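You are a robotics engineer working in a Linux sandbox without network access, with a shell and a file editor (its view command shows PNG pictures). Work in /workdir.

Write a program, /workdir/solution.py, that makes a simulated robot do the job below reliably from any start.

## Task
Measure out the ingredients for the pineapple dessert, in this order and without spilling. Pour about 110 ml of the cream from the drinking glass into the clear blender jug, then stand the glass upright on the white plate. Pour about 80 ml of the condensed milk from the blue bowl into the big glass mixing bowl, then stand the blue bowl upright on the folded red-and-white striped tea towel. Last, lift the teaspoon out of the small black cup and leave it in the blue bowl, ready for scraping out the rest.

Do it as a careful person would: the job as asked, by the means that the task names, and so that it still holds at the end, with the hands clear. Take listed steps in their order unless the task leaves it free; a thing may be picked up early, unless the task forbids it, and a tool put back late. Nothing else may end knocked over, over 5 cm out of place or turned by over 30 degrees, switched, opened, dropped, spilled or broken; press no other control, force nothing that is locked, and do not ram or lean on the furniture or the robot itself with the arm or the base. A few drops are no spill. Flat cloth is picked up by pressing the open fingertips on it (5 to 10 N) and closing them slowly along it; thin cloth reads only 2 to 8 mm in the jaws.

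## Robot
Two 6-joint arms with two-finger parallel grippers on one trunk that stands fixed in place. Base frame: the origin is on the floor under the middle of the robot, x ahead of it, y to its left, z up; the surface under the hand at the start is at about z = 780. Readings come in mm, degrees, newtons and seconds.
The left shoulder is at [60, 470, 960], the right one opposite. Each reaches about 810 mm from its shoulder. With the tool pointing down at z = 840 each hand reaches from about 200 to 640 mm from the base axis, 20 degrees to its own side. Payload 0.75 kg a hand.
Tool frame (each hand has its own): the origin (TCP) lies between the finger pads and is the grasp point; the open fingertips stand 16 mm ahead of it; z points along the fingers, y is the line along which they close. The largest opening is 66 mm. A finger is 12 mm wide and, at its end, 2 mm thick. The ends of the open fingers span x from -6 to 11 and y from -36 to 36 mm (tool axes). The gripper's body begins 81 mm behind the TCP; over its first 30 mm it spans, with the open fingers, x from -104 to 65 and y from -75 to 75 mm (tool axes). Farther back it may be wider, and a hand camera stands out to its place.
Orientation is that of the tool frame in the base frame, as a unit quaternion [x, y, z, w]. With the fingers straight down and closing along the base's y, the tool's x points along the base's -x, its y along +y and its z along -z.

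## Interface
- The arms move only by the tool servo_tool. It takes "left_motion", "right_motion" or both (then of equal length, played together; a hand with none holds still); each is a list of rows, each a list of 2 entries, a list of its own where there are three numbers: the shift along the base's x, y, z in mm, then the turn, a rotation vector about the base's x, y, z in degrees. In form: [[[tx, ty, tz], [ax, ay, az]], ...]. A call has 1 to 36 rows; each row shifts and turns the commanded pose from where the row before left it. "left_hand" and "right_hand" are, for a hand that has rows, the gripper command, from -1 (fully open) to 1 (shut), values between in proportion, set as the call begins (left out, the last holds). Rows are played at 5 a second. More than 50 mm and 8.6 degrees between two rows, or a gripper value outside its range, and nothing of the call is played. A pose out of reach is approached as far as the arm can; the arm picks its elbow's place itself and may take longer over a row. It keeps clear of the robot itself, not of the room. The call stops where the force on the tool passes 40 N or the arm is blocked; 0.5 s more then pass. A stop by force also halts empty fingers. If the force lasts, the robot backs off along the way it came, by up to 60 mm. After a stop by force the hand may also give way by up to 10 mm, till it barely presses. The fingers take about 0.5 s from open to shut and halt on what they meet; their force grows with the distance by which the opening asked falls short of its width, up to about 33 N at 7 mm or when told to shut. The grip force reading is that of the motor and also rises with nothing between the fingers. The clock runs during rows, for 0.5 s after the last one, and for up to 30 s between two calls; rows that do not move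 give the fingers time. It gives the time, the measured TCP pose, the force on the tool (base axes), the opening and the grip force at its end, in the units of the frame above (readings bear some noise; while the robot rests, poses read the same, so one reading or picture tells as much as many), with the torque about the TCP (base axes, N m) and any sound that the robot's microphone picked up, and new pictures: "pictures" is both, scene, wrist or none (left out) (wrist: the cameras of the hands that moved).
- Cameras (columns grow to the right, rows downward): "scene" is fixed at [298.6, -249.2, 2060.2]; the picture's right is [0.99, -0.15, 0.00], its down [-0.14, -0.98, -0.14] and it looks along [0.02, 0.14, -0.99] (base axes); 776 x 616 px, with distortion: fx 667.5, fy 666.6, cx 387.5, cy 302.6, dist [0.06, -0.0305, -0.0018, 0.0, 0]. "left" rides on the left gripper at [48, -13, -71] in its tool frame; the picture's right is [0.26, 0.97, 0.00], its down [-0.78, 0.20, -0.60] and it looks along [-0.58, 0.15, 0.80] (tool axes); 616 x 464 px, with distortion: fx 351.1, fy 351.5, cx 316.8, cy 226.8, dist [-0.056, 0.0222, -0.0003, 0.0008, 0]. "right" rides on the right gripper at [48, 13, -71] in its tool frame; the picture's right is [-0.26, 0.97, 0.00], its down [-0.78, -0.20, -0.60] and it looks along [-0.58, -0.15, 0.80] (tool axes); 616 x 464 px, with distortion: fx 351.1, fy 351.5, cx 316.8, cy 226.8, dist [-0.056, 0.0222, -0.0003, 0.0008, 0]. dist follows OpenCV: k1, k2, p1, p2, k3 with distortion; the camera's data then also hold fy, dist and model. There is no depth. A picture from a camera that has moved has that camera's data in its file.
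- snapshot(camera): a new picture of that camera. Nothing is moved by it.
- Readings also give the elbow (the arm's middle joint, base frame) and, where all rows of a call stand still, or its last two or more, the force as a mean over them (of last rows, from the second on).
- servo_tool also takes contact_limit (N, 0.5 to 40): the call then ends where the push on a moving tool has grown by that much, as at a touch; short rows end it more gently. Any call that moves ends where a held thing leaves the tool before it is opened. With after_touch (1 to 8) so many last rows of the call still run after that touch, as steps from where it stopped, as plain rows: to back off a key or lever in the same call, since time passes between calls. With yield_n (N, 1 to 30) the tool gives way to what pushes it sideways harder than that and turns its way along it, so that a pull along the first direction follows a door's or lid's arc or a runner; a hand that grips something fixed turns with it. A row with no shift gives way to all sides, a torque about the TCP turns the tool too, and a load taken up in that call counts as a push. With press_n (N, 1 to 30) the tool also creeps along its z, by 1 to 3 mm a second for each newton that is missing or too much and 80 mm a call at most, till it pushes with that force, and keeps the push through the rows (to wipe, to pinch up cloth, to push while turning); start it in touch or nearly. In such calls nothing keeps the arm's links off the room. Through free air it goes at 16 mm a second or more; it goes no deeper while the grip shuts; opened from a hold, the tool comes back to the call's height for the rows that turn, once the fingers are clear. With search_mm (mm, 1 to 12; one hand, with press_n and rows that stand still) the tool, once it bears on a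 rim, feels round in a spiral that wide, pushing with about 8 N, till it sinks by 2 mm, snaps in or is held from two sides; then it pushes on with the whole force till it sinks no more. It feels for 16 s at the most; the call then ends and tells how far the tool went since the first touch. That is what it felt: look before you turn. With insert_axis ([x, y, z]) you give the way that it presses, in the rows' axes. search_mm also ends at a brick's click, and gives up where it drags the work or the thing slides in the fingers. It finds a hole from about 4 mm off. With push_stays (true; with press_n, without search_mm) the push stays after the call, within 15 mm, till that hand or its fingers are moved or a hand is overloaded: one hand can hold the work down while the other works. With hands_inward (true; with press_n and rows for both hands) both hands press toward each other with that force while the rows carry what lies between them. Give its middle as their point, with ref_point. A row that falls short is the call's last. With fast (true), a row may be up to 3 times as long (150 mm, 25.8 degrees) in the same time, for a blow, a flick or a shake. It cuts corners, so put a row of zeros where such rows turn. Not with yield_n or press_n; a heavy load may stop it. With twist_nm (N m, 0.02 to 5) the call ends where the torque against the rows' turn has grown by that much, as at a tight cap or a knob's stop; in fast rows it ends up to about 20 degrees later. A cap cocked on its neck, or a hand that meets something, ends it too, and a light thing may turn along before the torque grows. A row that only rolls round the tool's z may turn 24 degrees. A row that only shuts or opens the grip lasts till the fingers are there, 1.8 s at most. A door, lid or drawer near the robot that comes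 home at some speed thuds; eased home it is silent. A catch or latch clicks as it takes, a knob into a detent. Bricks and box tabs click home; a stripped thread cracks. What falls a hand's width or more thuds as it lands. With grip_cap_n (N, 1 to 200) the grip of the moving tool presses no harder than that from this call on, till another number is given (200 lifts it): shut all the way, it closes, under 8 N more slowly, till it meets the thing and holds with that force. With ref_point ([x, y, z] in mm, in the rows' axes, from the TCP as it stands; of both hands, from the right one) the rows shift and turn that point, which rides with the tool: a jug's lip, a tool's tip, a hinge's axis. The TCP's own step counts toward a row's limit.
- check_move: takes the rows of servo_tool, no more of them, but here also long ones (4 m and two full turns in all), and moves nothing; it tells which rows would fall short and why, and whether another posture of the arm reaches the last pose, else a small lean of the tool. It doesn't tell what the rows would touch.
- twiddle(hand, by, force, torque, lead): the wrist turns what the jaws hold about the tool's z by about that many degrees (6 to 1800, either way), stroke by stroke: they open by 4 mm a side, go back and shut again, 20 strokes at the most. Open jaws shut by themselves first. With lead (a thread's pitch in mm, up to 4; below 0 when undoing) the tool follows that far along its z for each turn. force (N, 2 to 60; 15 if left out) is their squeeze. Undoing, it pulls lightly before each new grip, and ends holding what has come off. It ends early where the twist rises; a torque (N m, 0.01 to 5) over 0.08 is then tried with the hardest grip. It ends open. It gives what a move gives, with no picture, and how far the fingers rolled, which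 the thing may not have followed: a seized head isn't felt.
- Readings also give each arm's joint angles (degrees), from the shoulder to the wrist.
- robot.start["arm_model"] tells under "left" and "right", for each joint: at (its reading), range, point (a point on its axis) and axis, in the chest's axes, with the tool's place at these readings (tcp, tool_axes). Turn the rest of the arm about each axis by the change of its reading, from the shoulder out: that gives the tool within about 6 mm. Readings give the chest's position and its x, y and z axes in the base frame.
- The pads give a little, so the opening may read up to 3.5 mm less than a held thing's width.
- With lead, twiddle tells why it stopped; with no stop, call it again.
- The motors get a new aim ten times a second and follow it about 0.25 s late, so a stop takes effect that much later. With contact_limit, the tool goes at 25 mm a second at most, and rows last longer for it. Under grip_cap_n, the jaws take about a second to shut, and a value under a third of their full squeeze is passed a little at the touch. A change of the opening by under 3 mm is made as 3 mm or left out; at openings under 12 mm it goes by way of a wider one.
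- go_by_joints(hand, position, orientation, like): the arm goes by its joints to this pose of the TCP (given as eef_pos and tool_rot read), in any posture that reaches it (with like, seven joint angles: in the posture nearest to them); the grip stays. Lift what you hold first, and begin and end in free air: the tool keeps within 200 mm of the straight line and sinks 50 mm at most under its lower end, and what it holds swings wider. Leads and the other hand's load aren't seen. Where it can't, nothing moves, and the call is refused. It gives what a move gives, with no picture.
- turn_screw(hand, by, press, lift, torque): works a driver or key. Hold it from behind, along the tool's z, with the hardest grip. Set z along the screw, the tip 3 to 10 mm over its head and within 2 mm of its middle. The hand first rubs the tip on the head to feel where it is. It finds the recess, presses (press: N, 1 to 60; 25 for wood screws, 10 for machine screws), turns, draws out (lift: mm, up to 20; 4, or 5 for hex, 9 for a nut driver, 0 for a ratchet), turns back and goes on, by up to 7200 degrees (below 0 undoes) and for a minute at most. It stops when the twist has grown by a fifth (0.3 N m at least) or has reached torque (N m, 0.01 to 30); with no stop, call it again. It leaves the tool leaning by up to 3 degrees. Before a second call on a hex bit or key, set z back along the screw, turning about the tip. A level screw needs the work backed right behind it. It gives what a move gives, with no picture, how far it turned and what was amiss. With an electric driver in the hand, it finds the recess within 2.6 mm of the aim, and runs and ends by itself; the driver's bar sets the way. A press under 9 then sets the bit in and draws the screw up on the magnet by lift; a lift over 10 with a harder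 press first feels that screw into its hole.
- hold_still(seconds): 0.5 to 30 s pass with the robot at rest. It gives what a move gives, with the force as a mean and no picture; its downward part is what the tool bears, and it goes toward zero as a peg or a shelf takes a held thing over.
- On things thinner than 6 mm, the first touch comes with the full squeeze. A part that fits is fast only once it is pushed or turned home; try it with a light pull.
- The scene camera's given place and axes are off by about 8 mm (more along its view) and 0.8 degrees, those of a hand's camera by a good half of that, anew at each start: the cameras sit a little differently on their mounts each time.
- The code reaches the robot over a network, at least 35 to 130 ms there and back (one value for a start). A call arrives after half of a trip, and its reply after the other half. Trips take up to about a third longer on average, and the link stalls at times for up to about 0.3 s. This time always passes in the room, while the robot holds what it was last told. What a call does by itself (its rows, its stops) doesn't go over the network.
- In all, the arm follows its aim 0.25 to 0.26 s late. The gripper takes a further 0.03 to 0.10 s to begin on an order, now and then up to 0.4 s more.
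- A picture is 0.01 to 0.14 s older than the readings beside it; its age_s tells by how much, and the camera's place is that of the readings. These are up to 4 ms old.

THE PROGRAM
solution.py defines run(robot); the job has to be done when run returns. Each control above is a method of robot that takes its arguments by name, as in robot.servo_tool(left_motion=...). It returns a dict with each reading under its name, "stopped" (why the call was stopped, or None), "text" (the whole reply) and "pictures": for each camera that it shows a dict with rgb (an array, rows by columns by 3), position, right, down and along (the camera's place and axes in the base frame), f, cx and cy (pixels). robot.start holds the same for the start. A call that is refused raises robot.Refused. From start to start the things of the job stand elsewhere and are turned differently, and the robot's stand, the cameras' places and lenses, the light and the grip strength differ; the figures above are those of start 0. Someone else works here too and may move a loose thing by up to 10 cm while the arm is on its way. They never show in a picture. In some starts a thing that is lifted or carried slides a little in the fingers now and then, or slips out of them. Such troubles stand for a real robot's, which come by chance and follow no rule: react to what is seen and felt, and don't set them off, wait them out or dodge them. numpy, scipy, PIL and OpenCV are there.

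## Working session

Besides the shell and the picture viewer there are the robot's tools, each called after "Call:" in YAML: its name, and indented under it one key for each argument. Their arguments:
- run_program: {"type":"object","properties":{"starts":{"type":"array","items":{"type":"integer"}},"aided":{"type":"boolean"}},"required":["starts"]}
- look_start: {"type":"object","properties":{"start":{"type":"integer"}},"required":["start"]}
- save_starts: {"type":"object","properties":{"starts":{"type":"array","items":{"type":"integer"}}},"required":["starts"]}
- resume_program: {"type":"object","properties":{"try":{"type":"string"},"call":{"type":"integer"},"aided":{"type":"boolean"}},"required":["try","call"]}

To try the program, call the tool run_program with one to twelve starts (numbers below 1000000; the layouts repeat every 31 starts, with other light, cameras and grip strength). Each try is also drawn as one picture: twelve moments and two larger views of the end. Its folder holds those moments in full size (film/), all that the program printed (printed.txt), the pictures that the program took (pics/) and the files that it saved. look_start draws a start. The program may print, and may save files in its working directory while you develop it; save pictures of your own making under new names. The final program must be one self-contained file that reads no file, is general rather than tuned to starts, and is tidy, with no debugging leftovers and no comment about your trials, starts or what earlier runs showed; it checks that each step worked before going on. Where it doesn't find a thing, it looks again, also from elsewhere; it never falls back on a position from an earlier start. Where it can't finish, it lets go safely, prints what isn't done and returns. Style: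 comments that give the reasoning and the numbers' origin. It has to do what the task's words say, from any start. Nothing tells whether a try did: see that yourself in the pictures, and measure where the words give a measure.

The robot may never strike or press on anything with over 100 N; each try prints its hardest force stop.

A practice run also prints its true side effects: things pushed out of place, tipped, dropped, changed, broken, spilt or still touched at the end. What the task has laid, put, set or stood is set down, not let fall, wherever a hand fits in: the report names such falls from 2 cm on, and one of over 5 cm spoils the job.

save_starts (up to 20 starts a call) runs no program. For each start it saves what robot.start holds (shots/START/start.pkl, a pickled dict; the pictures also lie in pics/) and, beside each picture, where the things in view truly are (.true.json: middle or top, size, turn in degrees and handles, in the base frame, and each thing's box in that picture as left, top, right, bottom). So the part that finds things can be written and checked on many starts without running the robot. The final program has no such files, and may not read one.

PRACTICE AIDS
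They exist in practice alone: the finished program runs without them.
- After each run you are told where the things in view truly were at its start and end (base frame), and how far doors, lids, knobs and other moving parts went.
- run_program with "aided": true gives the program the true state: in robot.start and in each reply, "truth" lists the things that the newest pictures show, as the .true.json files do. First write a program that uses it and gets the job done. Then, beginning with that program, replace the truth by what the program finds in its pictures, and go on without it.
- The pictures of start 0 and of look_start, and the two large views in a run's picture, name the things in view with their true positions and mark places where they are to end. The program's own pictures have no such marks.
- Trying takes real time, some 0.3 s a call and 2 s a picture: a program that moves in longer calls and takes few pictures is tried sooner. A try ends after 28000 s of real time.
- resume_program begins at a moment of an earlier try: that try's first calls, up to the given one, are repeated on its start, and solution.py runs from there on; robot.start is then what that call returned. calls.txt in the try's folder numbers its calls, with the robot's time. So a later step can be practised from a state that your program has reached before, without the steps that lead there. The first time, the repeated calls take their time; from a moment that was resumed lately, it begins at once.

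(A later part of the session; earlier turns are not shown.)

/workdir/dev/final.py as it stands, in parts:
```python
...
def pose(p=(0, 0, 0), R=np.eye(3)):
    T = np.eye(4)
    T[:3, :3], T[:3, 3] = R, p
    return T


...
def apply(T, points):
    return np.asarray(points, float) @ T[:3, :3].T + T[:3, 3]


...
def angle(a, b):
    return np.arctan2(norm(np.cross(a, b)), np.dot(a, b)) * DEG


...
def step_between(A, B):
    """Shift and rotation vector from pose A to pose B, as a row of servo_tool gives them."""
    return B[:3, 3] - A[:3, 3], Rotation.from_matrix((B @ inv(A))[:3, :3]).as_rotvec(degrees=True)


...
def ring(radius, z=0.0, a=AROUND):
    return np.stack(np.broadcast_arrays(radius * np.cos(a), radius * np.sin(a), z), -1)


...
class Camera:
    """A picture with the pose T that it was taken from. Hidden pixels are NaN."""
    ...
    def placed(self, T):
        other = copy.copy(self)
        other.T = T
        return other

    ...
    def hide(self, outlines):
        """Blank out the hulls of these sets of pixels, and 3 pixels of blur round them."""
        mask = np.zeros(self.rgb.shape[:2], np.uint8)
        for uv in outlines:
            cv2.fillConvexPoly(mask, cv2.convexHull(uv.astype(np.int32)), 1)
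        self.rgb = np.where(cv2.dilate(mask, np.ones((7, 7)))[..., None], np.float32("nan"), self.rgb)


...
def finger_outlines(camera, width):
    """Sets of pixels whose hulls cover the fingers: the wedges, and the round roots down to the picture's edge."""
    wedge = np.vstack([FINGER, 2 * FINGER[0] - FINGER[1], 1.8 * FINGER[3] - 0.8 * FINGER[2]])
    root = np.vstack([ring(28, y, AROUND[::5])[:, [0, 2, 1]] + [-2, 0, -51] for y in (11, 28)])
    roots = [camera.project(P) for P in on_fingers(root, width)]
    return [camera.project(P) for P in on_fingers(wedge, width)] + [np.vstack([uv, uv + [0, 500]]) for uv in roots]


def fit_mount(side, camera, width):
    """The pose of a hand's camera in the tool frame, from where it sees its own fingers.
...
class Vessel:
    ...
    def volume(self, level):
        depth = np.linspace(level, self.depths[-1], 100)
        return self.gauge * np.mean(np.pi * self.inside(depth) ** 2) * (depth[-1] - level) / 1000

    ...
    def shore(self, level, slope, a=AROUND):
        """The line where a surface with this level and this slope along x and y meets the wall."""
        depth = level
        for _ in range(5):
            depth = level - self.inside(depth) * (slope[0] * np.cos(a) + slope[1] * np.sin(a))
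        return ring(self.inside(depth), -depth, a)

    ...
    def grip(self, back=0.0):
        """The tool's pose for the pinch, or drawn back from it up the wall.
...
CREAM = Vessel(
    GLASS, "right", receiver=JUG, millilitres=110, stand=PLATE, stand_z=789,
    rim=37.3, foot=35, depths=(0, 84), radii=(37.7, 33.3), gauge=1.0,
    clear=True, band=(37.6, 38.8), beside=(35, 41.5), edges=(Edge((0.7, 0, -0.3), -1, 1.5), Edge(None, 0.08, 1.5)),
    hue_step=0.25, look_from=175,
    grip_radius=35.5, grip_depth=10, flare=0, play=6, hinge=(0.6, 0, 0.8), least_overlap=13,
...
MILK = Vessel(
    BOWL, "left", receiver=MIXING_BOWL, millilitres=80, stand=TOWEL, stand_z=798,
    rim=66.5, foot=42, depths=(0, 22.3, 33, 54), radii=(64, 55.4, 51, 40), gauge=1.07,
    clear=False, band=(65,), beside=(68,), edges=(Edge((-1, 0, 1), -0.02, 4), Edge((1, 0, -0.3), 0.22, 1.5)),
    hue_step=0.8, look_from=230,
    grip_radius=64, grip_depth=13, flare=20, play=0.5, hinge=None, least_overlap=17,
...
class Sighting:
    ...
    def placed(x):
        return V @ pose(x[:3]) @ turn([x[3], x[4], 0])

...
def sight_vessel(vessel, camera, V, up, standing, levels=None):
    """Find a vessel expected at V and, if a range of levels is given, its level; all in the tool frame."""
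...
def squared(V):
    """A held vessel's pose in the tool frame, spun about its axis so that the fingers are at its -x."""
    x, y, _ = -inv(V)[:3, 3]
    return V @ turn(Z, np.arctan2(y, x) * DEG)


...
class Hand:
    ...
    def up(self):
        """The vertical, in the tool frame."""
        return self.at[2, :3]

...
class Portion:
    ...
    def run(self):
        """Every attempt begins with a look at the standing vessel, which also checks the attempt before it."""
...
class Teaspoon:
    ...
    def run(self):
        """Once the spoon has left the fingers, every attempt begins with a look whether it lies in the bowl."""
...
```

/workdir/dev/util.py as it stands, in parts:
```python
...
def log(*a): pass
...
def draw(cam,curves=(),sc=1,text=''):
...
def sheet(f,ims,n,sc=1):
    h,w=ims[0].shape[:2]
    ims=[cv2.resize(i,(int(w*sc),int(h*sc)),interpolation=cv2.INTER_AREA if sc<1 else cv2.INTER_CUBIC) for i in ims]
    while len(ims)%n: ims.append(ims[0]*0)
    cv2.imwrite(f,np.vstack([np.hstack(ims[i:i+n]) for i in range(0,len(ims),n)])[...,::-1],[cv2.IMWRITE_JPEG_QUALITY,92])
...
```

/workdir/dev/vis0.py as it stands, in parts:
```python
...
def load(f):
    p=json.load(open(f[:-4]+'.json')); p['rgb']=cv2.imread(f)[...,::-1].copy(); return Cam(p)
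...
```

View /workdir/runs/040_start123/film.png

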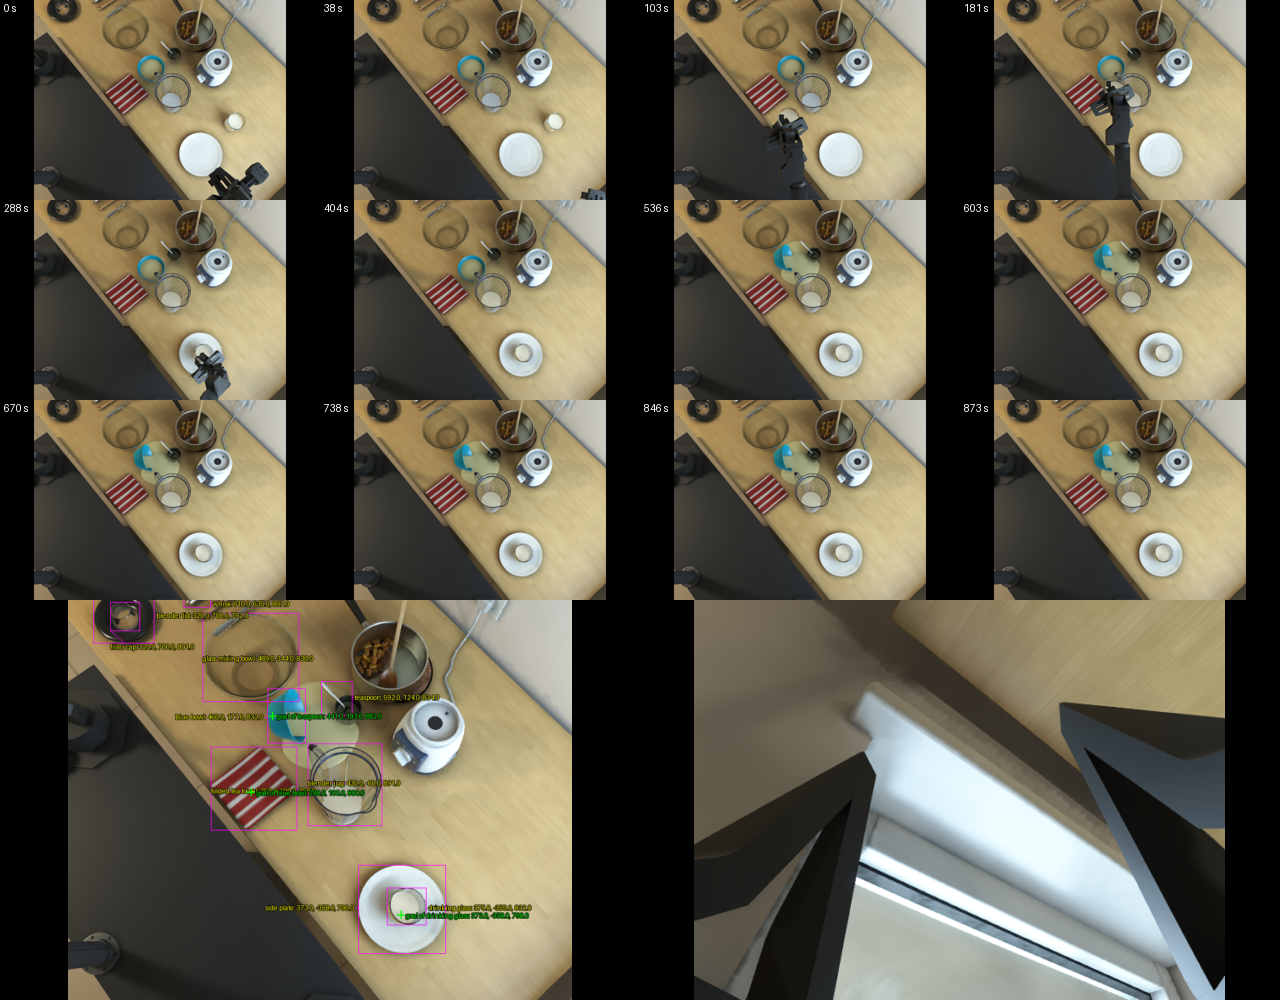

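View /workdir/runs/040_start129/film.png

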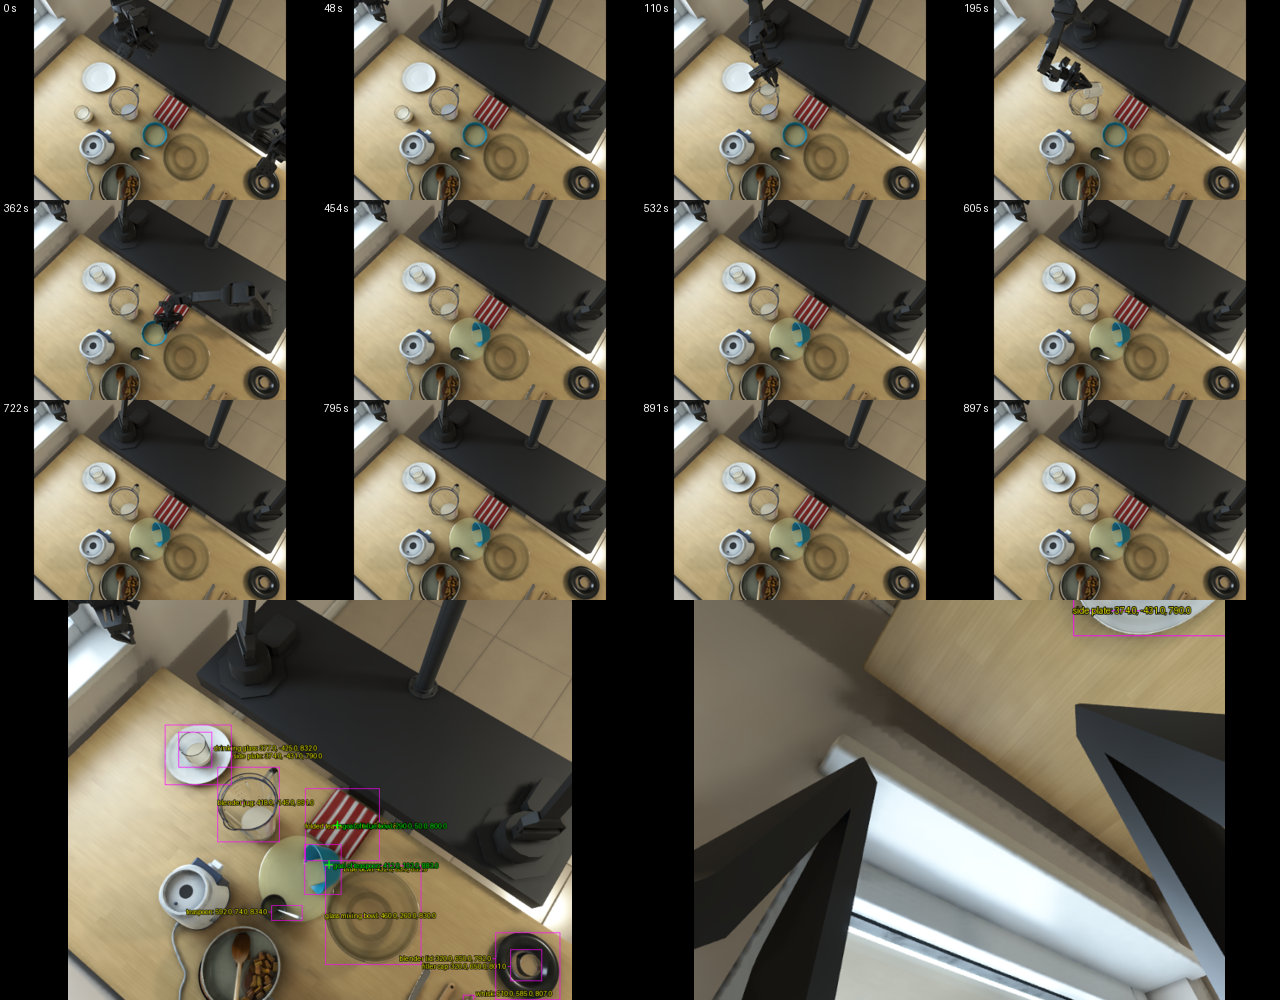

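```bash
cd /workdir/dev; cat > t67.py <<'E'
from util import *
from PIL import Image
def cam(run,name):
    d=json.load(open(f'../runs/{run}/pics/{name}.json')); d['rgb']=np.array(Image.open(f'../runs/{run}/pics/{name}.png').convert('RGB')); return Camera(d)
def held(run,name,vessel,width,levels=(15,70)):
    side=vessel.side
    M=fit_mount(side,cam(run,'000_'+side),66)
    s=1 if side=='right' else -1
    axes=[[-0.256*s,-0.7757,-0.577],[0.9667,-0.2053*s,-0.1526*s],[0,-0.5967,0.8024]]
    nominal=pose((48,12.7*s,-71.5),Rotation.from_matrix(axes).as_matrix())
    c=cam(run,name); T=c.T@inv(nominal); c=c.placed(M); raw=c.placed(M); c.hide(finger_outlines(c,width))
    seen=sight_vessel(vessel,c,inv(vessel.grip()),T[2,:3],False,levels)
    V=squared(seen.V); ov=-apply(inv(V),16*Z)[2]
    W=T@V
    print(run,name,'ov %.1f'%ov,'lev %.1f vol %.0f'%(seen.level,vessel.volume(seen.level)),'share %.2f %.2f'%(seen.rim_share,seen.pool_share),'tilt %.1f'%angle(W[:3,2],Z),'rim z %.0f'%W[2,3],'rot',step_between(inv(vessel.grip()),V)[1].round(1))
    sl=(seen.up@seen.V[:3,:3]); sl=-sl[:2]/sl[2]
    return draw(raw,[apply(seen.V,ring(vessel.rim)),apply(seen.V,vessel.shore(seen.level,sl))],1,run[4:]+' '+name)
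if __name__=='__main__':
    ims=[held('040_start123',n,MILK,3) for n in('169_left','174_left','221_left')]+[held('040_start129',n,MILK,3) for n in('169_left',)]
    ims+=[draw(cam('040_start123','216_left'),[],1,'123 216'),draw(cam('040_start129','163_left'),[],1,'129 163')]
    sheet('s.jpg',ims,3)
E
python3 t67.py; ls ../runs/040_start127/pics | grep "right.png" | tr '\n' ' '; echo; sed -n '20,125p' ../runs/040_start127/calls.txt | sed 's/servo_tool/mv/' | tr '\n' ';'
```

```text
040_start123 169_left ov 14.0 lev 21.5 vol 257 share 0.95 0.25 tilt 4.0 rim z 868 rot [ 7.1  5.  -0.6]
040_start123 174_left ov 15.3 lev 22.4 vol 248 share 0.98 0.68 tilt 3.1 rim z 914 rot [ 7.2  4.7 -0.3]
040_start123 221_left ov 22.7 lev 22.4 vol 248 share 0.93 1.00 tilt 0.7 rim z 873 rot [ 2.5  2.2 -0.3]
040_start129 169_left ov 22.9 lev 22.3 vol 248 share 0.98 1.00 tilt 2.7 rim z 878 rot [ 0.3  1.  -1.2]
000_right.png 010_right.png 013_right.png 015_right.png 018_right.png 026_right.png 028_right.png 031_right.png 035_right.png 037_right.png 040_right.png 047_right.png 062_right.png 071_right.png 081_right.png 085_right.png 093_right.png 096_right.png 105_right.png 109_right.png 117_right.png 119_right.png 121_right.png 123_right.png 132_right.png 135_right.png 142_right.png 159_right.png 162_right.png 164_right.png 
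20 48.6 s snapshot;21 51.6 s mv;22 51.7 s snapshot;23 54.2 s mv;24 54.3 s snapshot;25 57.3 s mv;26 59.5 s mv;27 59.6 s snapshot;28 61.8 s mv;29 62.0 s snapshot;30 64.4 s mv;31 64.5 s snapshot;32 67.4 s mv;33 69.6 s mv;34 71.4 s mv;35 77.1 s hold_still;36 77.2 s snapshot;37 78.8 s mv;38 79.0 s snapshot;39 84.6 s mv;40 89.6 s mv;41 89.8 s snapshot;42 93.7 s mv;43 93.8 s snapshot;44 97.8 s mv;45 99.0 s mv;46 104.6 s hold_still;47 104.7 s snapshot;48 105.3 s snapshot;49 106.8 s mv;50 112.1 s mv;51 113.3 s mv;52 121.1 s mv;53 123.2 s mv;54 123.3 s snapshot;55 129.9 s hold_still;56 137.8 s mv;57 138.8 s mv;58 140.2 s mv;59 164.9 s hold_still;60 170.5 s hold_still;61 170.6 s snapshot;62 174.8 s mv;63 180.5 s hold_still;64 180.6 s snapshot;65 181.1 s snapshot;66 183.4 s mv;67 184.9 s mv;68 191.1 s mv;69 192.3 s mv;70 199.6 s mv;71 199.7 s snapshot;72 201.6 s mv;73 201.7 s snapshot;74 208.3 s hold_still;75 216.2 s mv;76 217.4 s mv;77 218.9 s mv;78 243.5 s hold_still;79 249.1 s hold_still;80 249.2 s snapshot;81 253.4 s mv;82 259.1 s hold_still;83 259.2 s snapshot;84 259.7 s snapshot;85 262.2 s mv;86 263.6 s mv;87 270.9 s mv;88 272.1 s mv;89 277.1 s mv;90 277.2 s snapshot;91 278.9 s mv;92 279.0 s snapshot;93 280.9 s mv;94 281.0 s snapshot;95 282.6 s mv;96 282.7 s snapshot;97 289.4 s hold_still;98 297.3 s mv;99 298.9 s mv;100 300.4 s mv;101 325.0 s hold_still;102 330.6 s hold_still;103 330.7 s snapshot;104 335.1 s mv;105 340.7 s hold_still;106 340.8 s snapshot;107 341.4 s snapshot;108 349.4 s mv;109 350.7 s mv;110 355.5 s mv;111 355.6 s snapshot;112 361.4 s hold_still;113 361.6 s snapshot;114 364.4 s mv;115 365.4 s mv;116 366.5 s mv;117 367.5 s mv;118 368.5 s mv;119 369.6 s mv;120 370.6 s mv;121 371.6 s mv;122 372.7 s mv;123 373.7 s mv;124 374.7 s mv;125 376.2 s mv;
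```

View /workdir/dev/s.jpg

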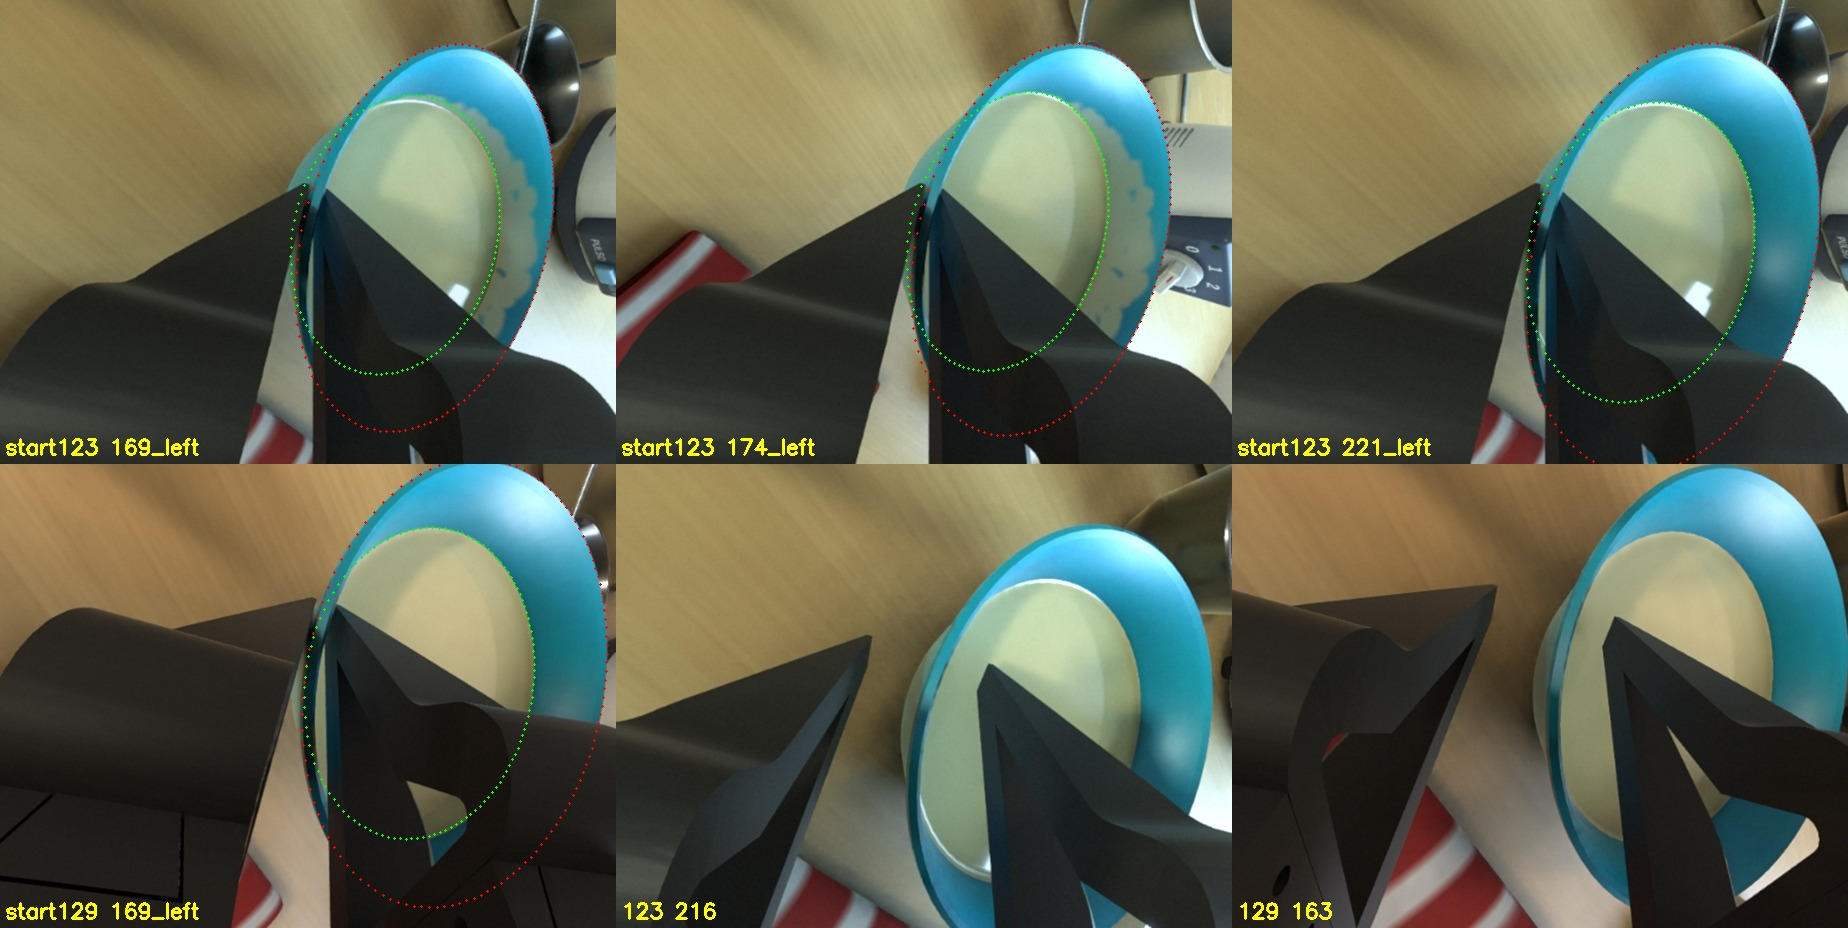

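```bash
cd /workdir/dev; cat > t68.py <<'E'
from util import *
import glob,os
from multiprocessing import Pool
def one(d):
    f=d+'/log.pkl'
    if not os.path.exists(f): return ''
    LOG,NOTES=pickle.load(open(f,'rb')); N={}
    for n in NOTES: N.setdefault(n[0],[]).append(n)
    out=[]; ov=None; z0=None; last=None; t0=0; side=None
    for i,e in enumerate(LOG):
        r=e['reply']; w=e.get('where','')
        if 'time_s' in r:
            if 'shut_on' in w:
                side='left' if 'left_motion' in e['kw'] else 'right'; z0=r[side+'_eef_pos'][2]; ov=22.5; t0=r['time_s']; w0=r[side+'_width']
            elif z0 is not None and 'release' in w: z0=None
            elif z0 is not None and (r[side+'_width']<0.6 or 'left the tool' in (r.get('stopped') or '')):
                out.append('OUT %s #%d dz %.0f (from %.0f) dt %.0f ov %.0f w %.1f>%.1f %s [%s]'%(side,i+1,r[side+'_eef_pos'][2]-z0,last[side+'_eef_pos'][2]-z0,r['time_s']-t0,ov,last[side+'_width'],r[side+'_width'],w[12:40],(r.get('stopped') or '')[:17])); z0=None
            last=r
        for n in N.get(i+1,[]):
            if n[1]=='held' and z0 is not None and len(n[2])>2 and n[2][0]['rim_share']>0.7:
                o=n[2][2]
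                if ov-o>3.5: out.append('slide %s #%d %.0f>%.0f dz %.0f dt %.0f'%(side,i+1,ov,o,last[side+'_eef_pos'][2]-z0,last['time_s']-t0))
                ov=o
    return os.path.basename(d)+' '+' | '.join(out) if out else ''
if __name__=='__main__':
    ds=sorted(sum((glob.glob('../runs/%s*'%k) for k in('02[0-6]','03[12]')),[]))
    with Pool() as P:
        for s in P.imap(one,ds):
            if s: print(s)
E
time python3 t68.py; cat > t69.py <<'E'
from t67 import *
ims=[held('040_start127',n+'_right',CREAM,3,(15,80)) for n in('040','047','062','081','085','105','109','132','135')]
sheet('s.jpg',ims,3)
E
python3 t69.py
```

```text
023_start44 slide left #157 20>11 dz 137 dt 28 | slide left #207 22>14 dz 36 dt 10
023_start49 OUT right #39 dz 84 (from 43) dt 16 ov 22 w 6.3>0.0 reach<carry<carry<hover<pour [stopped in row 7 ] | slide left #262 20>8 dz 84 dt 230
026_start83 OUT right #34 dz 92 (from 39) dt 16 ov 25 w 6.5>0.0 reach<carry<carry<hover<pour [stopped in row 7 ]
031_start109 OUT left #330 dz 123 (from 47) dt 16 ov 22 w 4.3>0.0 reach<carry<carry<hover<pour [stopped in row 9 ]
031_start87 slide right #28 22>6 dz 41 dt 10
031_start96 slide right #135 22>17 dz 73 dt 361
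032_start109 OUT right #35 dz 162 (from 40) dt 18 ov 26 w 6.0>0.0 reach<carry<carry<hover<pour [stopped in row 12]
032_start113 OUT right #29 dz 85 (from 43) dt 15 ov 23 w 6.7>0.0 reach<carry<carry<hover<pour [stopped in row 7 ]
032_start114 OUT left #262 dz 87 (from 82) dt 8 ov 22 w 7.2>0.0 reach<carry<lay [stopped in row 5 ]
040_start127 040_right ov 21.7 lev 43.1 vol 152 share 1.00 0.87 tilt 4.7 rim z 876 rot [ 1.2 -0.4 -1.1]
040_start127 047_right ov 22.5 lev 43.1 vol 152 share 1.00 0.96 tilt 6.8 rim z 912 rot [-1.3  2.4  0.5]
040_start127 062_right ov 22.4 lev 44.7 vol 146 share 0.91 0.85 tilt 8.6 rim z 1123 rot [0.4 4.2 1.4]
040_start127 081_right ov 22.8 lev 57.4 vol 97 share 0.97 0.96 tilt 7.9 rim z 1129 rot [-0.9  4.8 -1.5]
040_start127 085_right ov 22.8 lev 57.1 vol 98 share 0.91 0.68 tilt 7.2 rim z 1136 rot [-0.9  4.6 -1.6]
040_start127 105_right ov 22.7 lev 69.4 vol 52 share 0.97 0.79 tilt 6.4 rim z 1127 rot [-0.9  5.4 -2.2]
040_start127 109_right ov 22.8 lev 69.0 vol 53 share 0.97 0.71 tilt 6.4 rim z 1135 rot [-0.7  5.4 -2.2]
040_start127 132_right ov 9.8 lev 61.8 vol 80 share 0.60 0.51 tilt 18.3 rim z 1109 rot [-3.4 17.5  9.6]
040_start127 135_right ov 18.2 lev 74.9 vol 32 share 0.50 0.61 tilt 9.9 rim z 1130 rot [ 3.2  9.8 -5.3]
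real	0m3.354s
user	0m1.125s
sys	0m2.065s
```

View /workdir/dev/s.jpg

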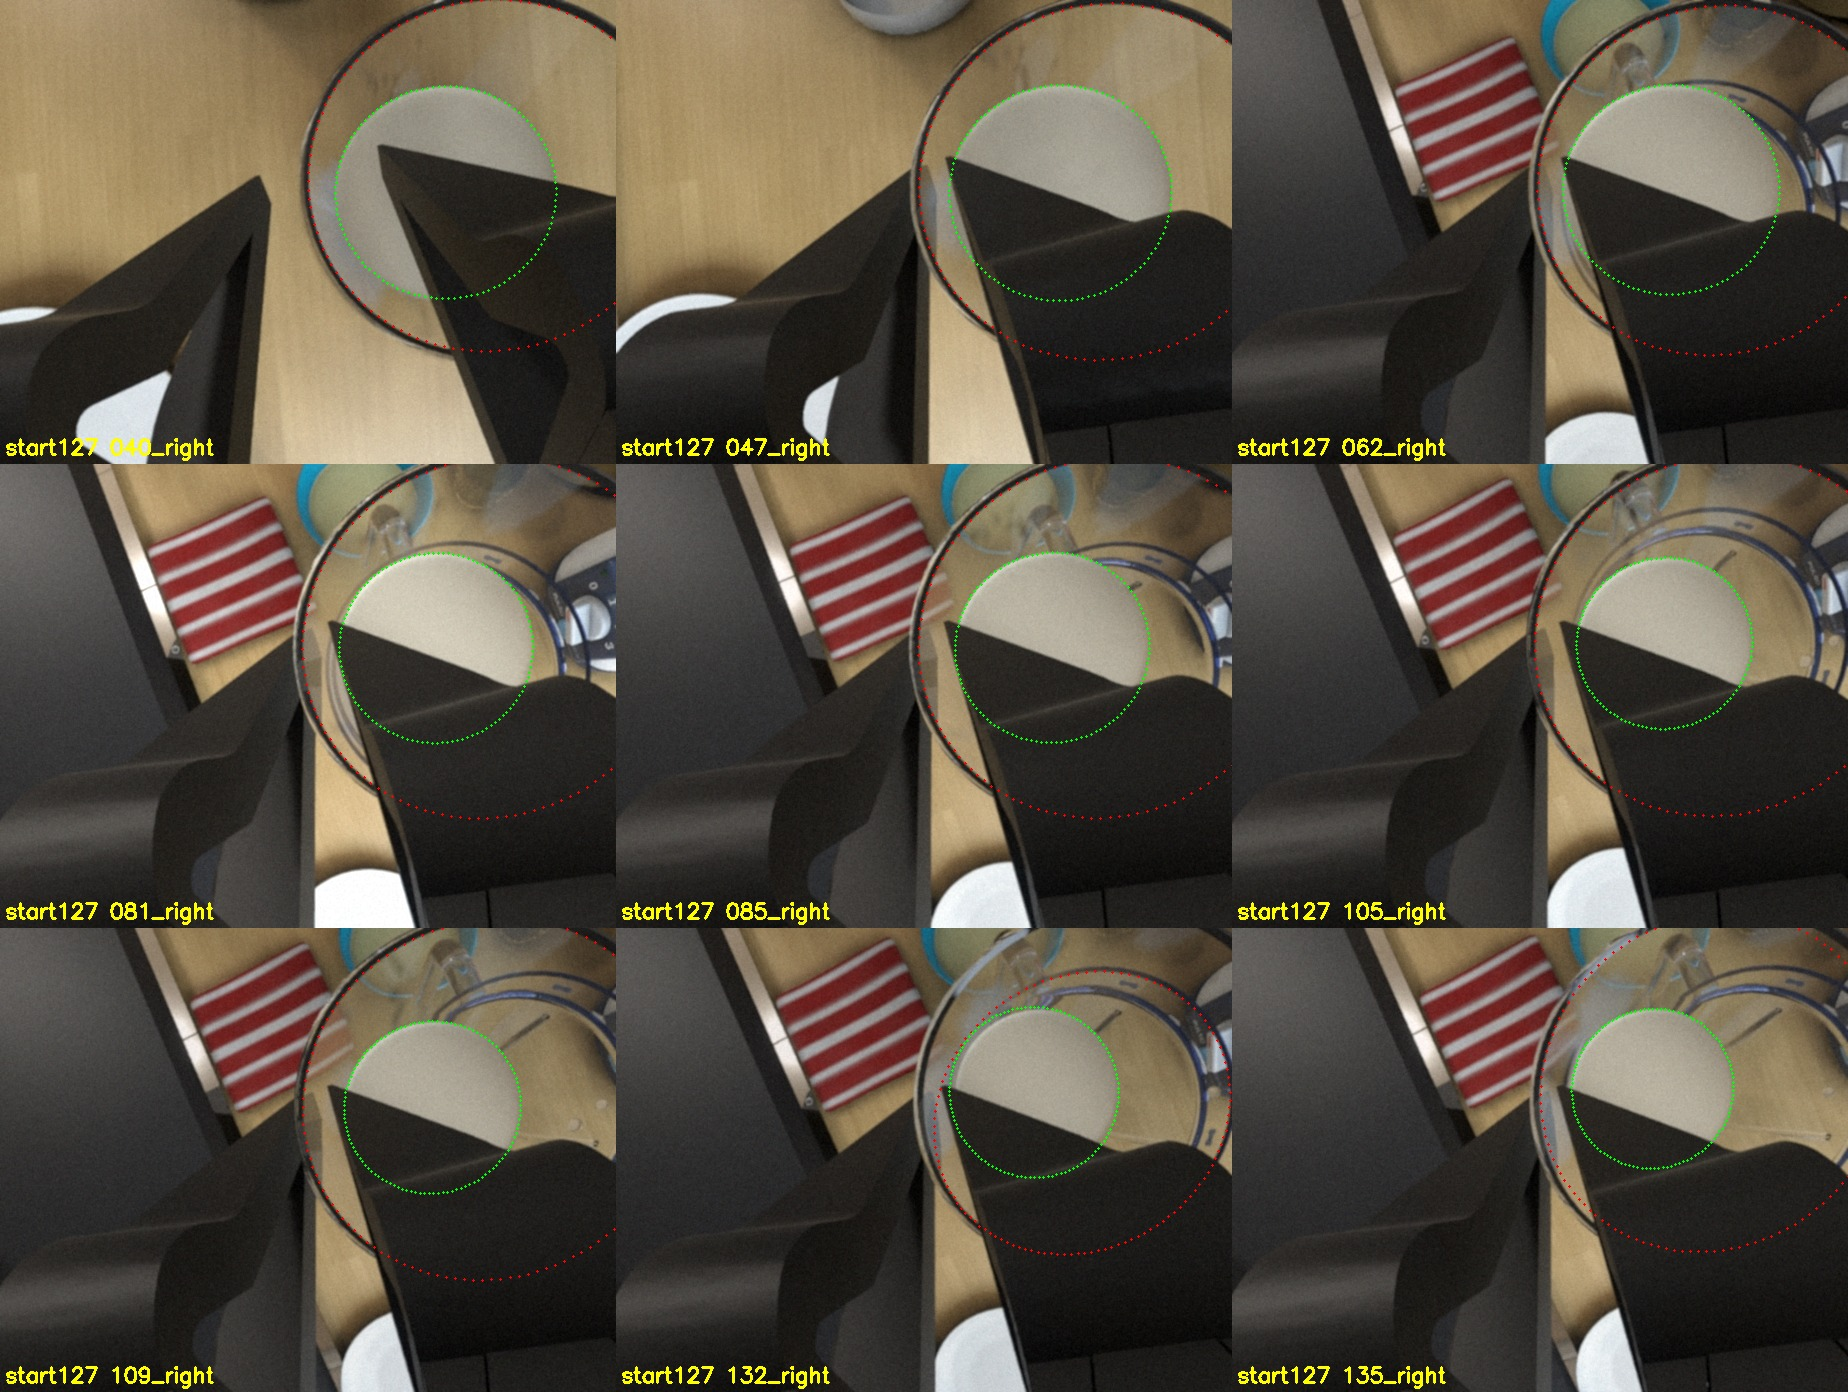

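```bash
cd /workdir; md5sum solution.py dev/final.py; wc -l solution.py; grep -n "^def \|^class \|    def " solution.py
```

```text
4dafb98fd5a8d644f2b2089b448d3382  solution.py
4dafb98fd5a8d644f2b2089b448d3382  dev/final.py
1714 solution.py
31:class Trouble(Exception):
35:class Dropped(Trouble):
39:class Unseen(Trouble):
48:def pose(p=(0, 0, 0), R=np.eye(3)):
54:def turn(axis, degrees=1.0):
59:def apply(T, points):
63:def unit(v):
67:def angle(a, b):
71:def turn_onto(a, b):
76:def heading(degrees):
80:def raised(T, height):
84:def upright(place, yaw):
88:def yaw_of(T):
92:def step_between(A, B):
97:def stepped(T, shift, rotation):
101:def eased(n):
106:def line(A, B, pace):
113:def ring(radius, z=0.0, a=AROUND):
129:def joints(side, T):
143:def elbow_at(side, q):
147:def tool_at(side, q):
153:def swing(side, A, B):
160:def hand_balls(width):
169:def clearance(side, poses, obstacles, width, load=None):
183:def joint_room(side, poses):
191:def merit(side, poses, obstacles, width, load=None):
200:def best_of(options, merit_of, purpose, needed=3):
213:class Camera:
216:    def __init__(self, picture):
224:    def placed(self, T):
229:    def seen_from(self, frame):
233:    def project(self, points):
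244:    def across(self, points, ahead):
250:    def colours(self, uv):
253:    def shades(self, points):
262:    def hide(self, outlines):
273:def find_edges(camera, uv, normals, span, mix):
290:def solve(misfit, x, outlier, rounds=4):
304:def on_fingers(points, width):
309:def finger_outlines(camera, width):
317:def fit_mount(side, camera, width):
329:    def mounted(x):
332:    def misfit(x):  # in units of the likely errors: 0.3 pixels for an edge, 5 mm and 0.4 degrees for the mount
355:class Thing:
370:    def radius(self):
418:def match(camera, pattern, centre, reach, in_view):
430:    def shifted(plan, dx, dy):
446:def covered_towel(camera, near):
458:def jug_handle(camera, place):
461:    def light(radii, z, aside):
478:class Edge:
487:class Vessel:
527:    def height(self):
530:    def inside(self, depth):
533:    def volume(self, level):
537:    def tilt_keeping(self, volume):
546:    def shore(self, level, slope, a=AROUND):
553:    def outline(self):
558:    def grip(self, back=0.0):
588:class Sighting:
599:    def rim_seen(self):
603:    def pool_seen(self):
607:def inward_cosine(vessel, camera, points):
615:def shades_at(camera, poses, points):
620:def rim_votes(vessel, camera, poses, a):
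626:    def at(radius):
634:def search_vessel(vessel, camera, V, up, about, spread, levels, doubt):
641:    def likeness(points):  # 1 for the pool's hue, falling to 0 for that of what lies round it
668:def fit_vessel(vessel, camera, V, level, coarse_up, up, standing):
674:    def placed(x):
677:    def slope(x):
680:    def curves(x, a=AROUND):
683:    def off_level(x, up):
687:    def off_pads(x):  # the pads' middle plane lies 2.8 mm inside the rim's edge
691:    def misfit(x):  # the edges in pixels, then 11 expectations in units of their likely errors
719:def sight_vessel(vessel, camera, V, up, standing, levels=None):
722:    def found(V, about, spread, levels=None):
736:def squared(V):
752:def spoon_pose(belly, bearing, slope):
757:def is_lying(S):
761:def handle_outline(margin=0.0, with_head=False):
769:def swung(S, bearing):
774:def find_spoon(camera, poses, reach, step, with_head=False):
789:def fit_spoon(camera, S):
794:    def placed(x):
797:    def misfit(x):  # the edges in pixels, then the change from S, which is within about 5 mm and 5 degrees
810:def crosses_rim(camera):
823:class Hand:
830:    def __init__(self, robot, side):
838:    def note(self, reply):
854:    def at(self):
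859:    def up(self):
863:    def level_by(self, up):
868:    def play(self, aims, opening=None, still=0):
889:    def follow(self, poses, **options):
897:    def trace(self, poses, **options):
903:    def reach(self, goal, pace, within, **options):
911:    def arrive(self, goal, pace, within):
918:    def view(self, T, target, distance):
922:    def close_in(self, T, grip, sight, name):
941:    def shut_on(self, name, outline):
947:    def lower_until_borne(self, depth):
962:    def release(self):
969:    def wait(self, seconds):
972:    def look(self):
978:    def bulk(self, T):
994:class Room:
997:    def __init__(self, robot):
1005:    def scene(self):
1013:    def correct(self, error):
1018:    def spot(self, camera, things, in_view=0.8):
1036:    def has_moved(self, thing):
1042:    def views(self):
1052:    def survey(self, things):
1060:    def obstacles(self, *left_out):
1074:    def travel(self, hand, goal):
1091:    def carry(self, hand, goal, obstacles):
1096:        def corners(aside, turned, extra):  # straight above the lower end may be out of reach
1101:        def merit_of(option):  # a detour has to pay for itself in room
1111:    def park(self, hand, bearing=35):
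1116:    def withdraw(self, hand):
1128:class Portion:
1134:    def __init__(self, room, vessel):
1146:    def short(self):
1151:    def poured(self):
1156:    def brim_tilt(self):
1161:    def levels(self):
1169:    def held_at(self):
1172:    def best_yaw(self, poses_at, purpose, *left_out, needed=3):
1176:        def merit_of(yaw):
1183:    def view_of(self, V, distance):
1190:    def handling(self, V):
1195:    def facing(self, needed=-np.inf):
1200:    def sight_standing(self, V, levels=None):
1211:    def inspect(self):
1234:    def locate(self):
1251:    def pick(self):
1264:    def bring(self, V, pace, within):
1267:    def carry(self, V):
1270:    def check_hold(self):
1294:    def check_overlap(self):
1299:    def uncovering(self, target):
1305:        def merit_of(shift):
1315:    def hover(self, target, plan):
1334:    def pouring_pose(self, yaw, tilt):
1344:    def plan_pouring(self):
1350:    def rocked(self, otherwise):
1368:    def tip(self, yaw, tilt):
1372:        def sweep(start, end, pace, lift=0):  # pace in degrees a row
1399:    def pour(self):
1431:    def plan_standing(self, place):
1434:        def poses_at(yaw):
1440:    def set_down(self, above):
1451:    def stand(self):
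1454:        def plan():
1459:    def on_stand(self):
1473:    def take_stock(self):
1487:    def recover(self):
1496:    def run(self):
1520:class Teaspoon:
1523:    def __init__(self, room, bowl):
1526:    def find(self, left_at):
1545:    def sight(self, S, reach=20):
1553:    def pick(self, S):
1567:        def view(G):  # as steep as the grip: seen more nearly end-on, the handle looks like a piece of the cup's rim
1570:        def merit_of(G):  # other things being equal, the grip that is squarest to the handle
1586:    def sight_bowl(self, within=np.inf):
1596:    def lay(self, in_hand):
1600:        def laid(bearing, slope):
1604:        def merit_of(option):  # the flatter the spoon, the less it drops; no joint should go a long way round
1638:    def in_bowl(self):
1642:    def recover(self):
1650:    def run(self):
1678:def let_go(room, step):
1692:def run(robot):
```

```bash
cd /workdir; sed -n 1,125p solution.py
```

```text
"""Pours the cream and the condensed milk, stands both vessels in their places and lays the teaspoon in the blue bowl.

The fixed camera finds the things. The joints are soft and the readings off by a centimetre or two, so a hand's own
camera then guides its fingers. An amount is poured in stages and measured by the level of what stays in the vessel.

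Units are mm, degrees, newtons, seconds and ml. A pose is a 4 x 4 matrix, in the base frame unless said otherwise.
The robot's measures come from its description and its arm_model. The things' sizes, heights and colours are measured
on the things themselves; where they stand is always taken from the pictures.
"""

import copy
from contextlib import suppress
from dataclasses import dataclass
from itertools import product

import cv2
import numpy as np
from numpy.linalg import inv, norm
from scipy import ndimage
from scipy.spatial.transform import Rotation

X, Y, Z = np.eye(3)
DEG = 180 / np.pi
AROUND = np.arange(120) * 2 * np.pi / 120  # angles round a circle, in radians
TABLE = 780.0  # height of the worktop
WIDE, HALF_OPEN = 66, 33  # openings of the jaws
EMPTY = 0.6  # empty jaws shut to 0; the thinnest thing held, the spoon's handle between its faces, is twice this
ATTEMPTS = 8  # at each of the three steps: room for several slips and a thing that is moved


class Trouble(Exception):
    """A step did not work out."""


class Dropped(Trouble):
    """What the hand held has left the fingers."""


class Unseen(Trouble):
    """A picture does not show what it should."""


# ---------------------------------------------------------------------------------------------------------------------
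# Poses
# ---------------------------------------------------------------------------------------------------------------------


def pose(p=(0, 0, 0), R=np.eye(3)):
    T = np.eye(4)
    T[:3, :3], T[:3, 3] = R, p
    return T


def turn(axis, degrees=1.0):
    """A turn about a unit axis or, without degrees, by a rotation vector."""
    return pose(R=cv2.Rodrigues(np.multiply(axis, degrees / DEG))[0])


def apply(T, points):
    return np.asarray(points, float) @ T[:3, :3].T + T[:3, 3]


def unit(v):
    return v / max(norm(v), 1e-9)


def angle(a, b):
    return np.arctan2(norm(np.cross(a, b)), np.dot(a, b)) * DEG


def turn_onto(a, b):
    """The least turn that takes direction a to direction b."""
    return turn(unit(np.cross(a, b)), angle(a, b))


def heading(degrees):
    return turn(Z, degrees)[:3, 0]


def raised(T, height):
    return pose(height * Z) @ T


def upright(place, yaw):
    return pose(place) @ turn(Z, yaw)


def yaw_of(T):
    return np.arctan2(T[1, 0], T[0, 0]) * DEG


def step_between(A, B):
    """Shift and rotation vector from pose A to pose B, as a row of servo_tool gives them."""
    return B[:3, 3] - A[:3, 3], Rotation.from_matrix((B @ inv(A))[:3, :3]).as_rotvec(degrees=True)


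def stepped(T, shift, rotation):
    return pose(T[:3, 3] + shift, (turn(rotation) @ T)[:3, :3])


def eased(n):
    """n fractions up to 1 that begin and end slowly; the largest step is pi / 2 times the mean one."""
    return (1 - np.cos(np.arange(1, n + 1) * np.pi / n)) / 2


def line(A, B, pace):
    """Poses from A to B; at most pace mm and pace / 5 degrees from one to the next."""
    shift, rotation = step_between(A, B)
    n = int(np.pi / 2 * max(norm(shift), 5 * norm(rotation)) / pace) + 1
    return [stepped(A, shift * s, rotation * s) for s in eased(n)]


def ring(radius, z=0.0, a=AROUND):
    return np.stack(np.broadcast_arrays(radius * np.cos(a), radius * np.sin(a), z), -1)


# ---------------------------------------------------------------------------------------------------------------------
# The arms' reach and bulk. The robot keeps clear of itself but not of the room, so ways are checked here.
# ---------------------------------------------------------------------------------------------------------------------

SHOULDERS = {"left": np.array([60, 470, 960]), "right": np.array([60, -470, 960])}
# The upper arm runs 300 mm along and 60 mm across, which gives its length and its crank. WRIST is from wrist to TCP.
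UPPER, CRANK, FORE, WRIST = 305.9, 11.31, 300.0, 200.0
# The joints' ranges, narrowed at elbow and wrist: stretched straight, these could flip to another posture.
JOINT_LOW = np.array([-175, -104, 33, -175, 15, -175])
```

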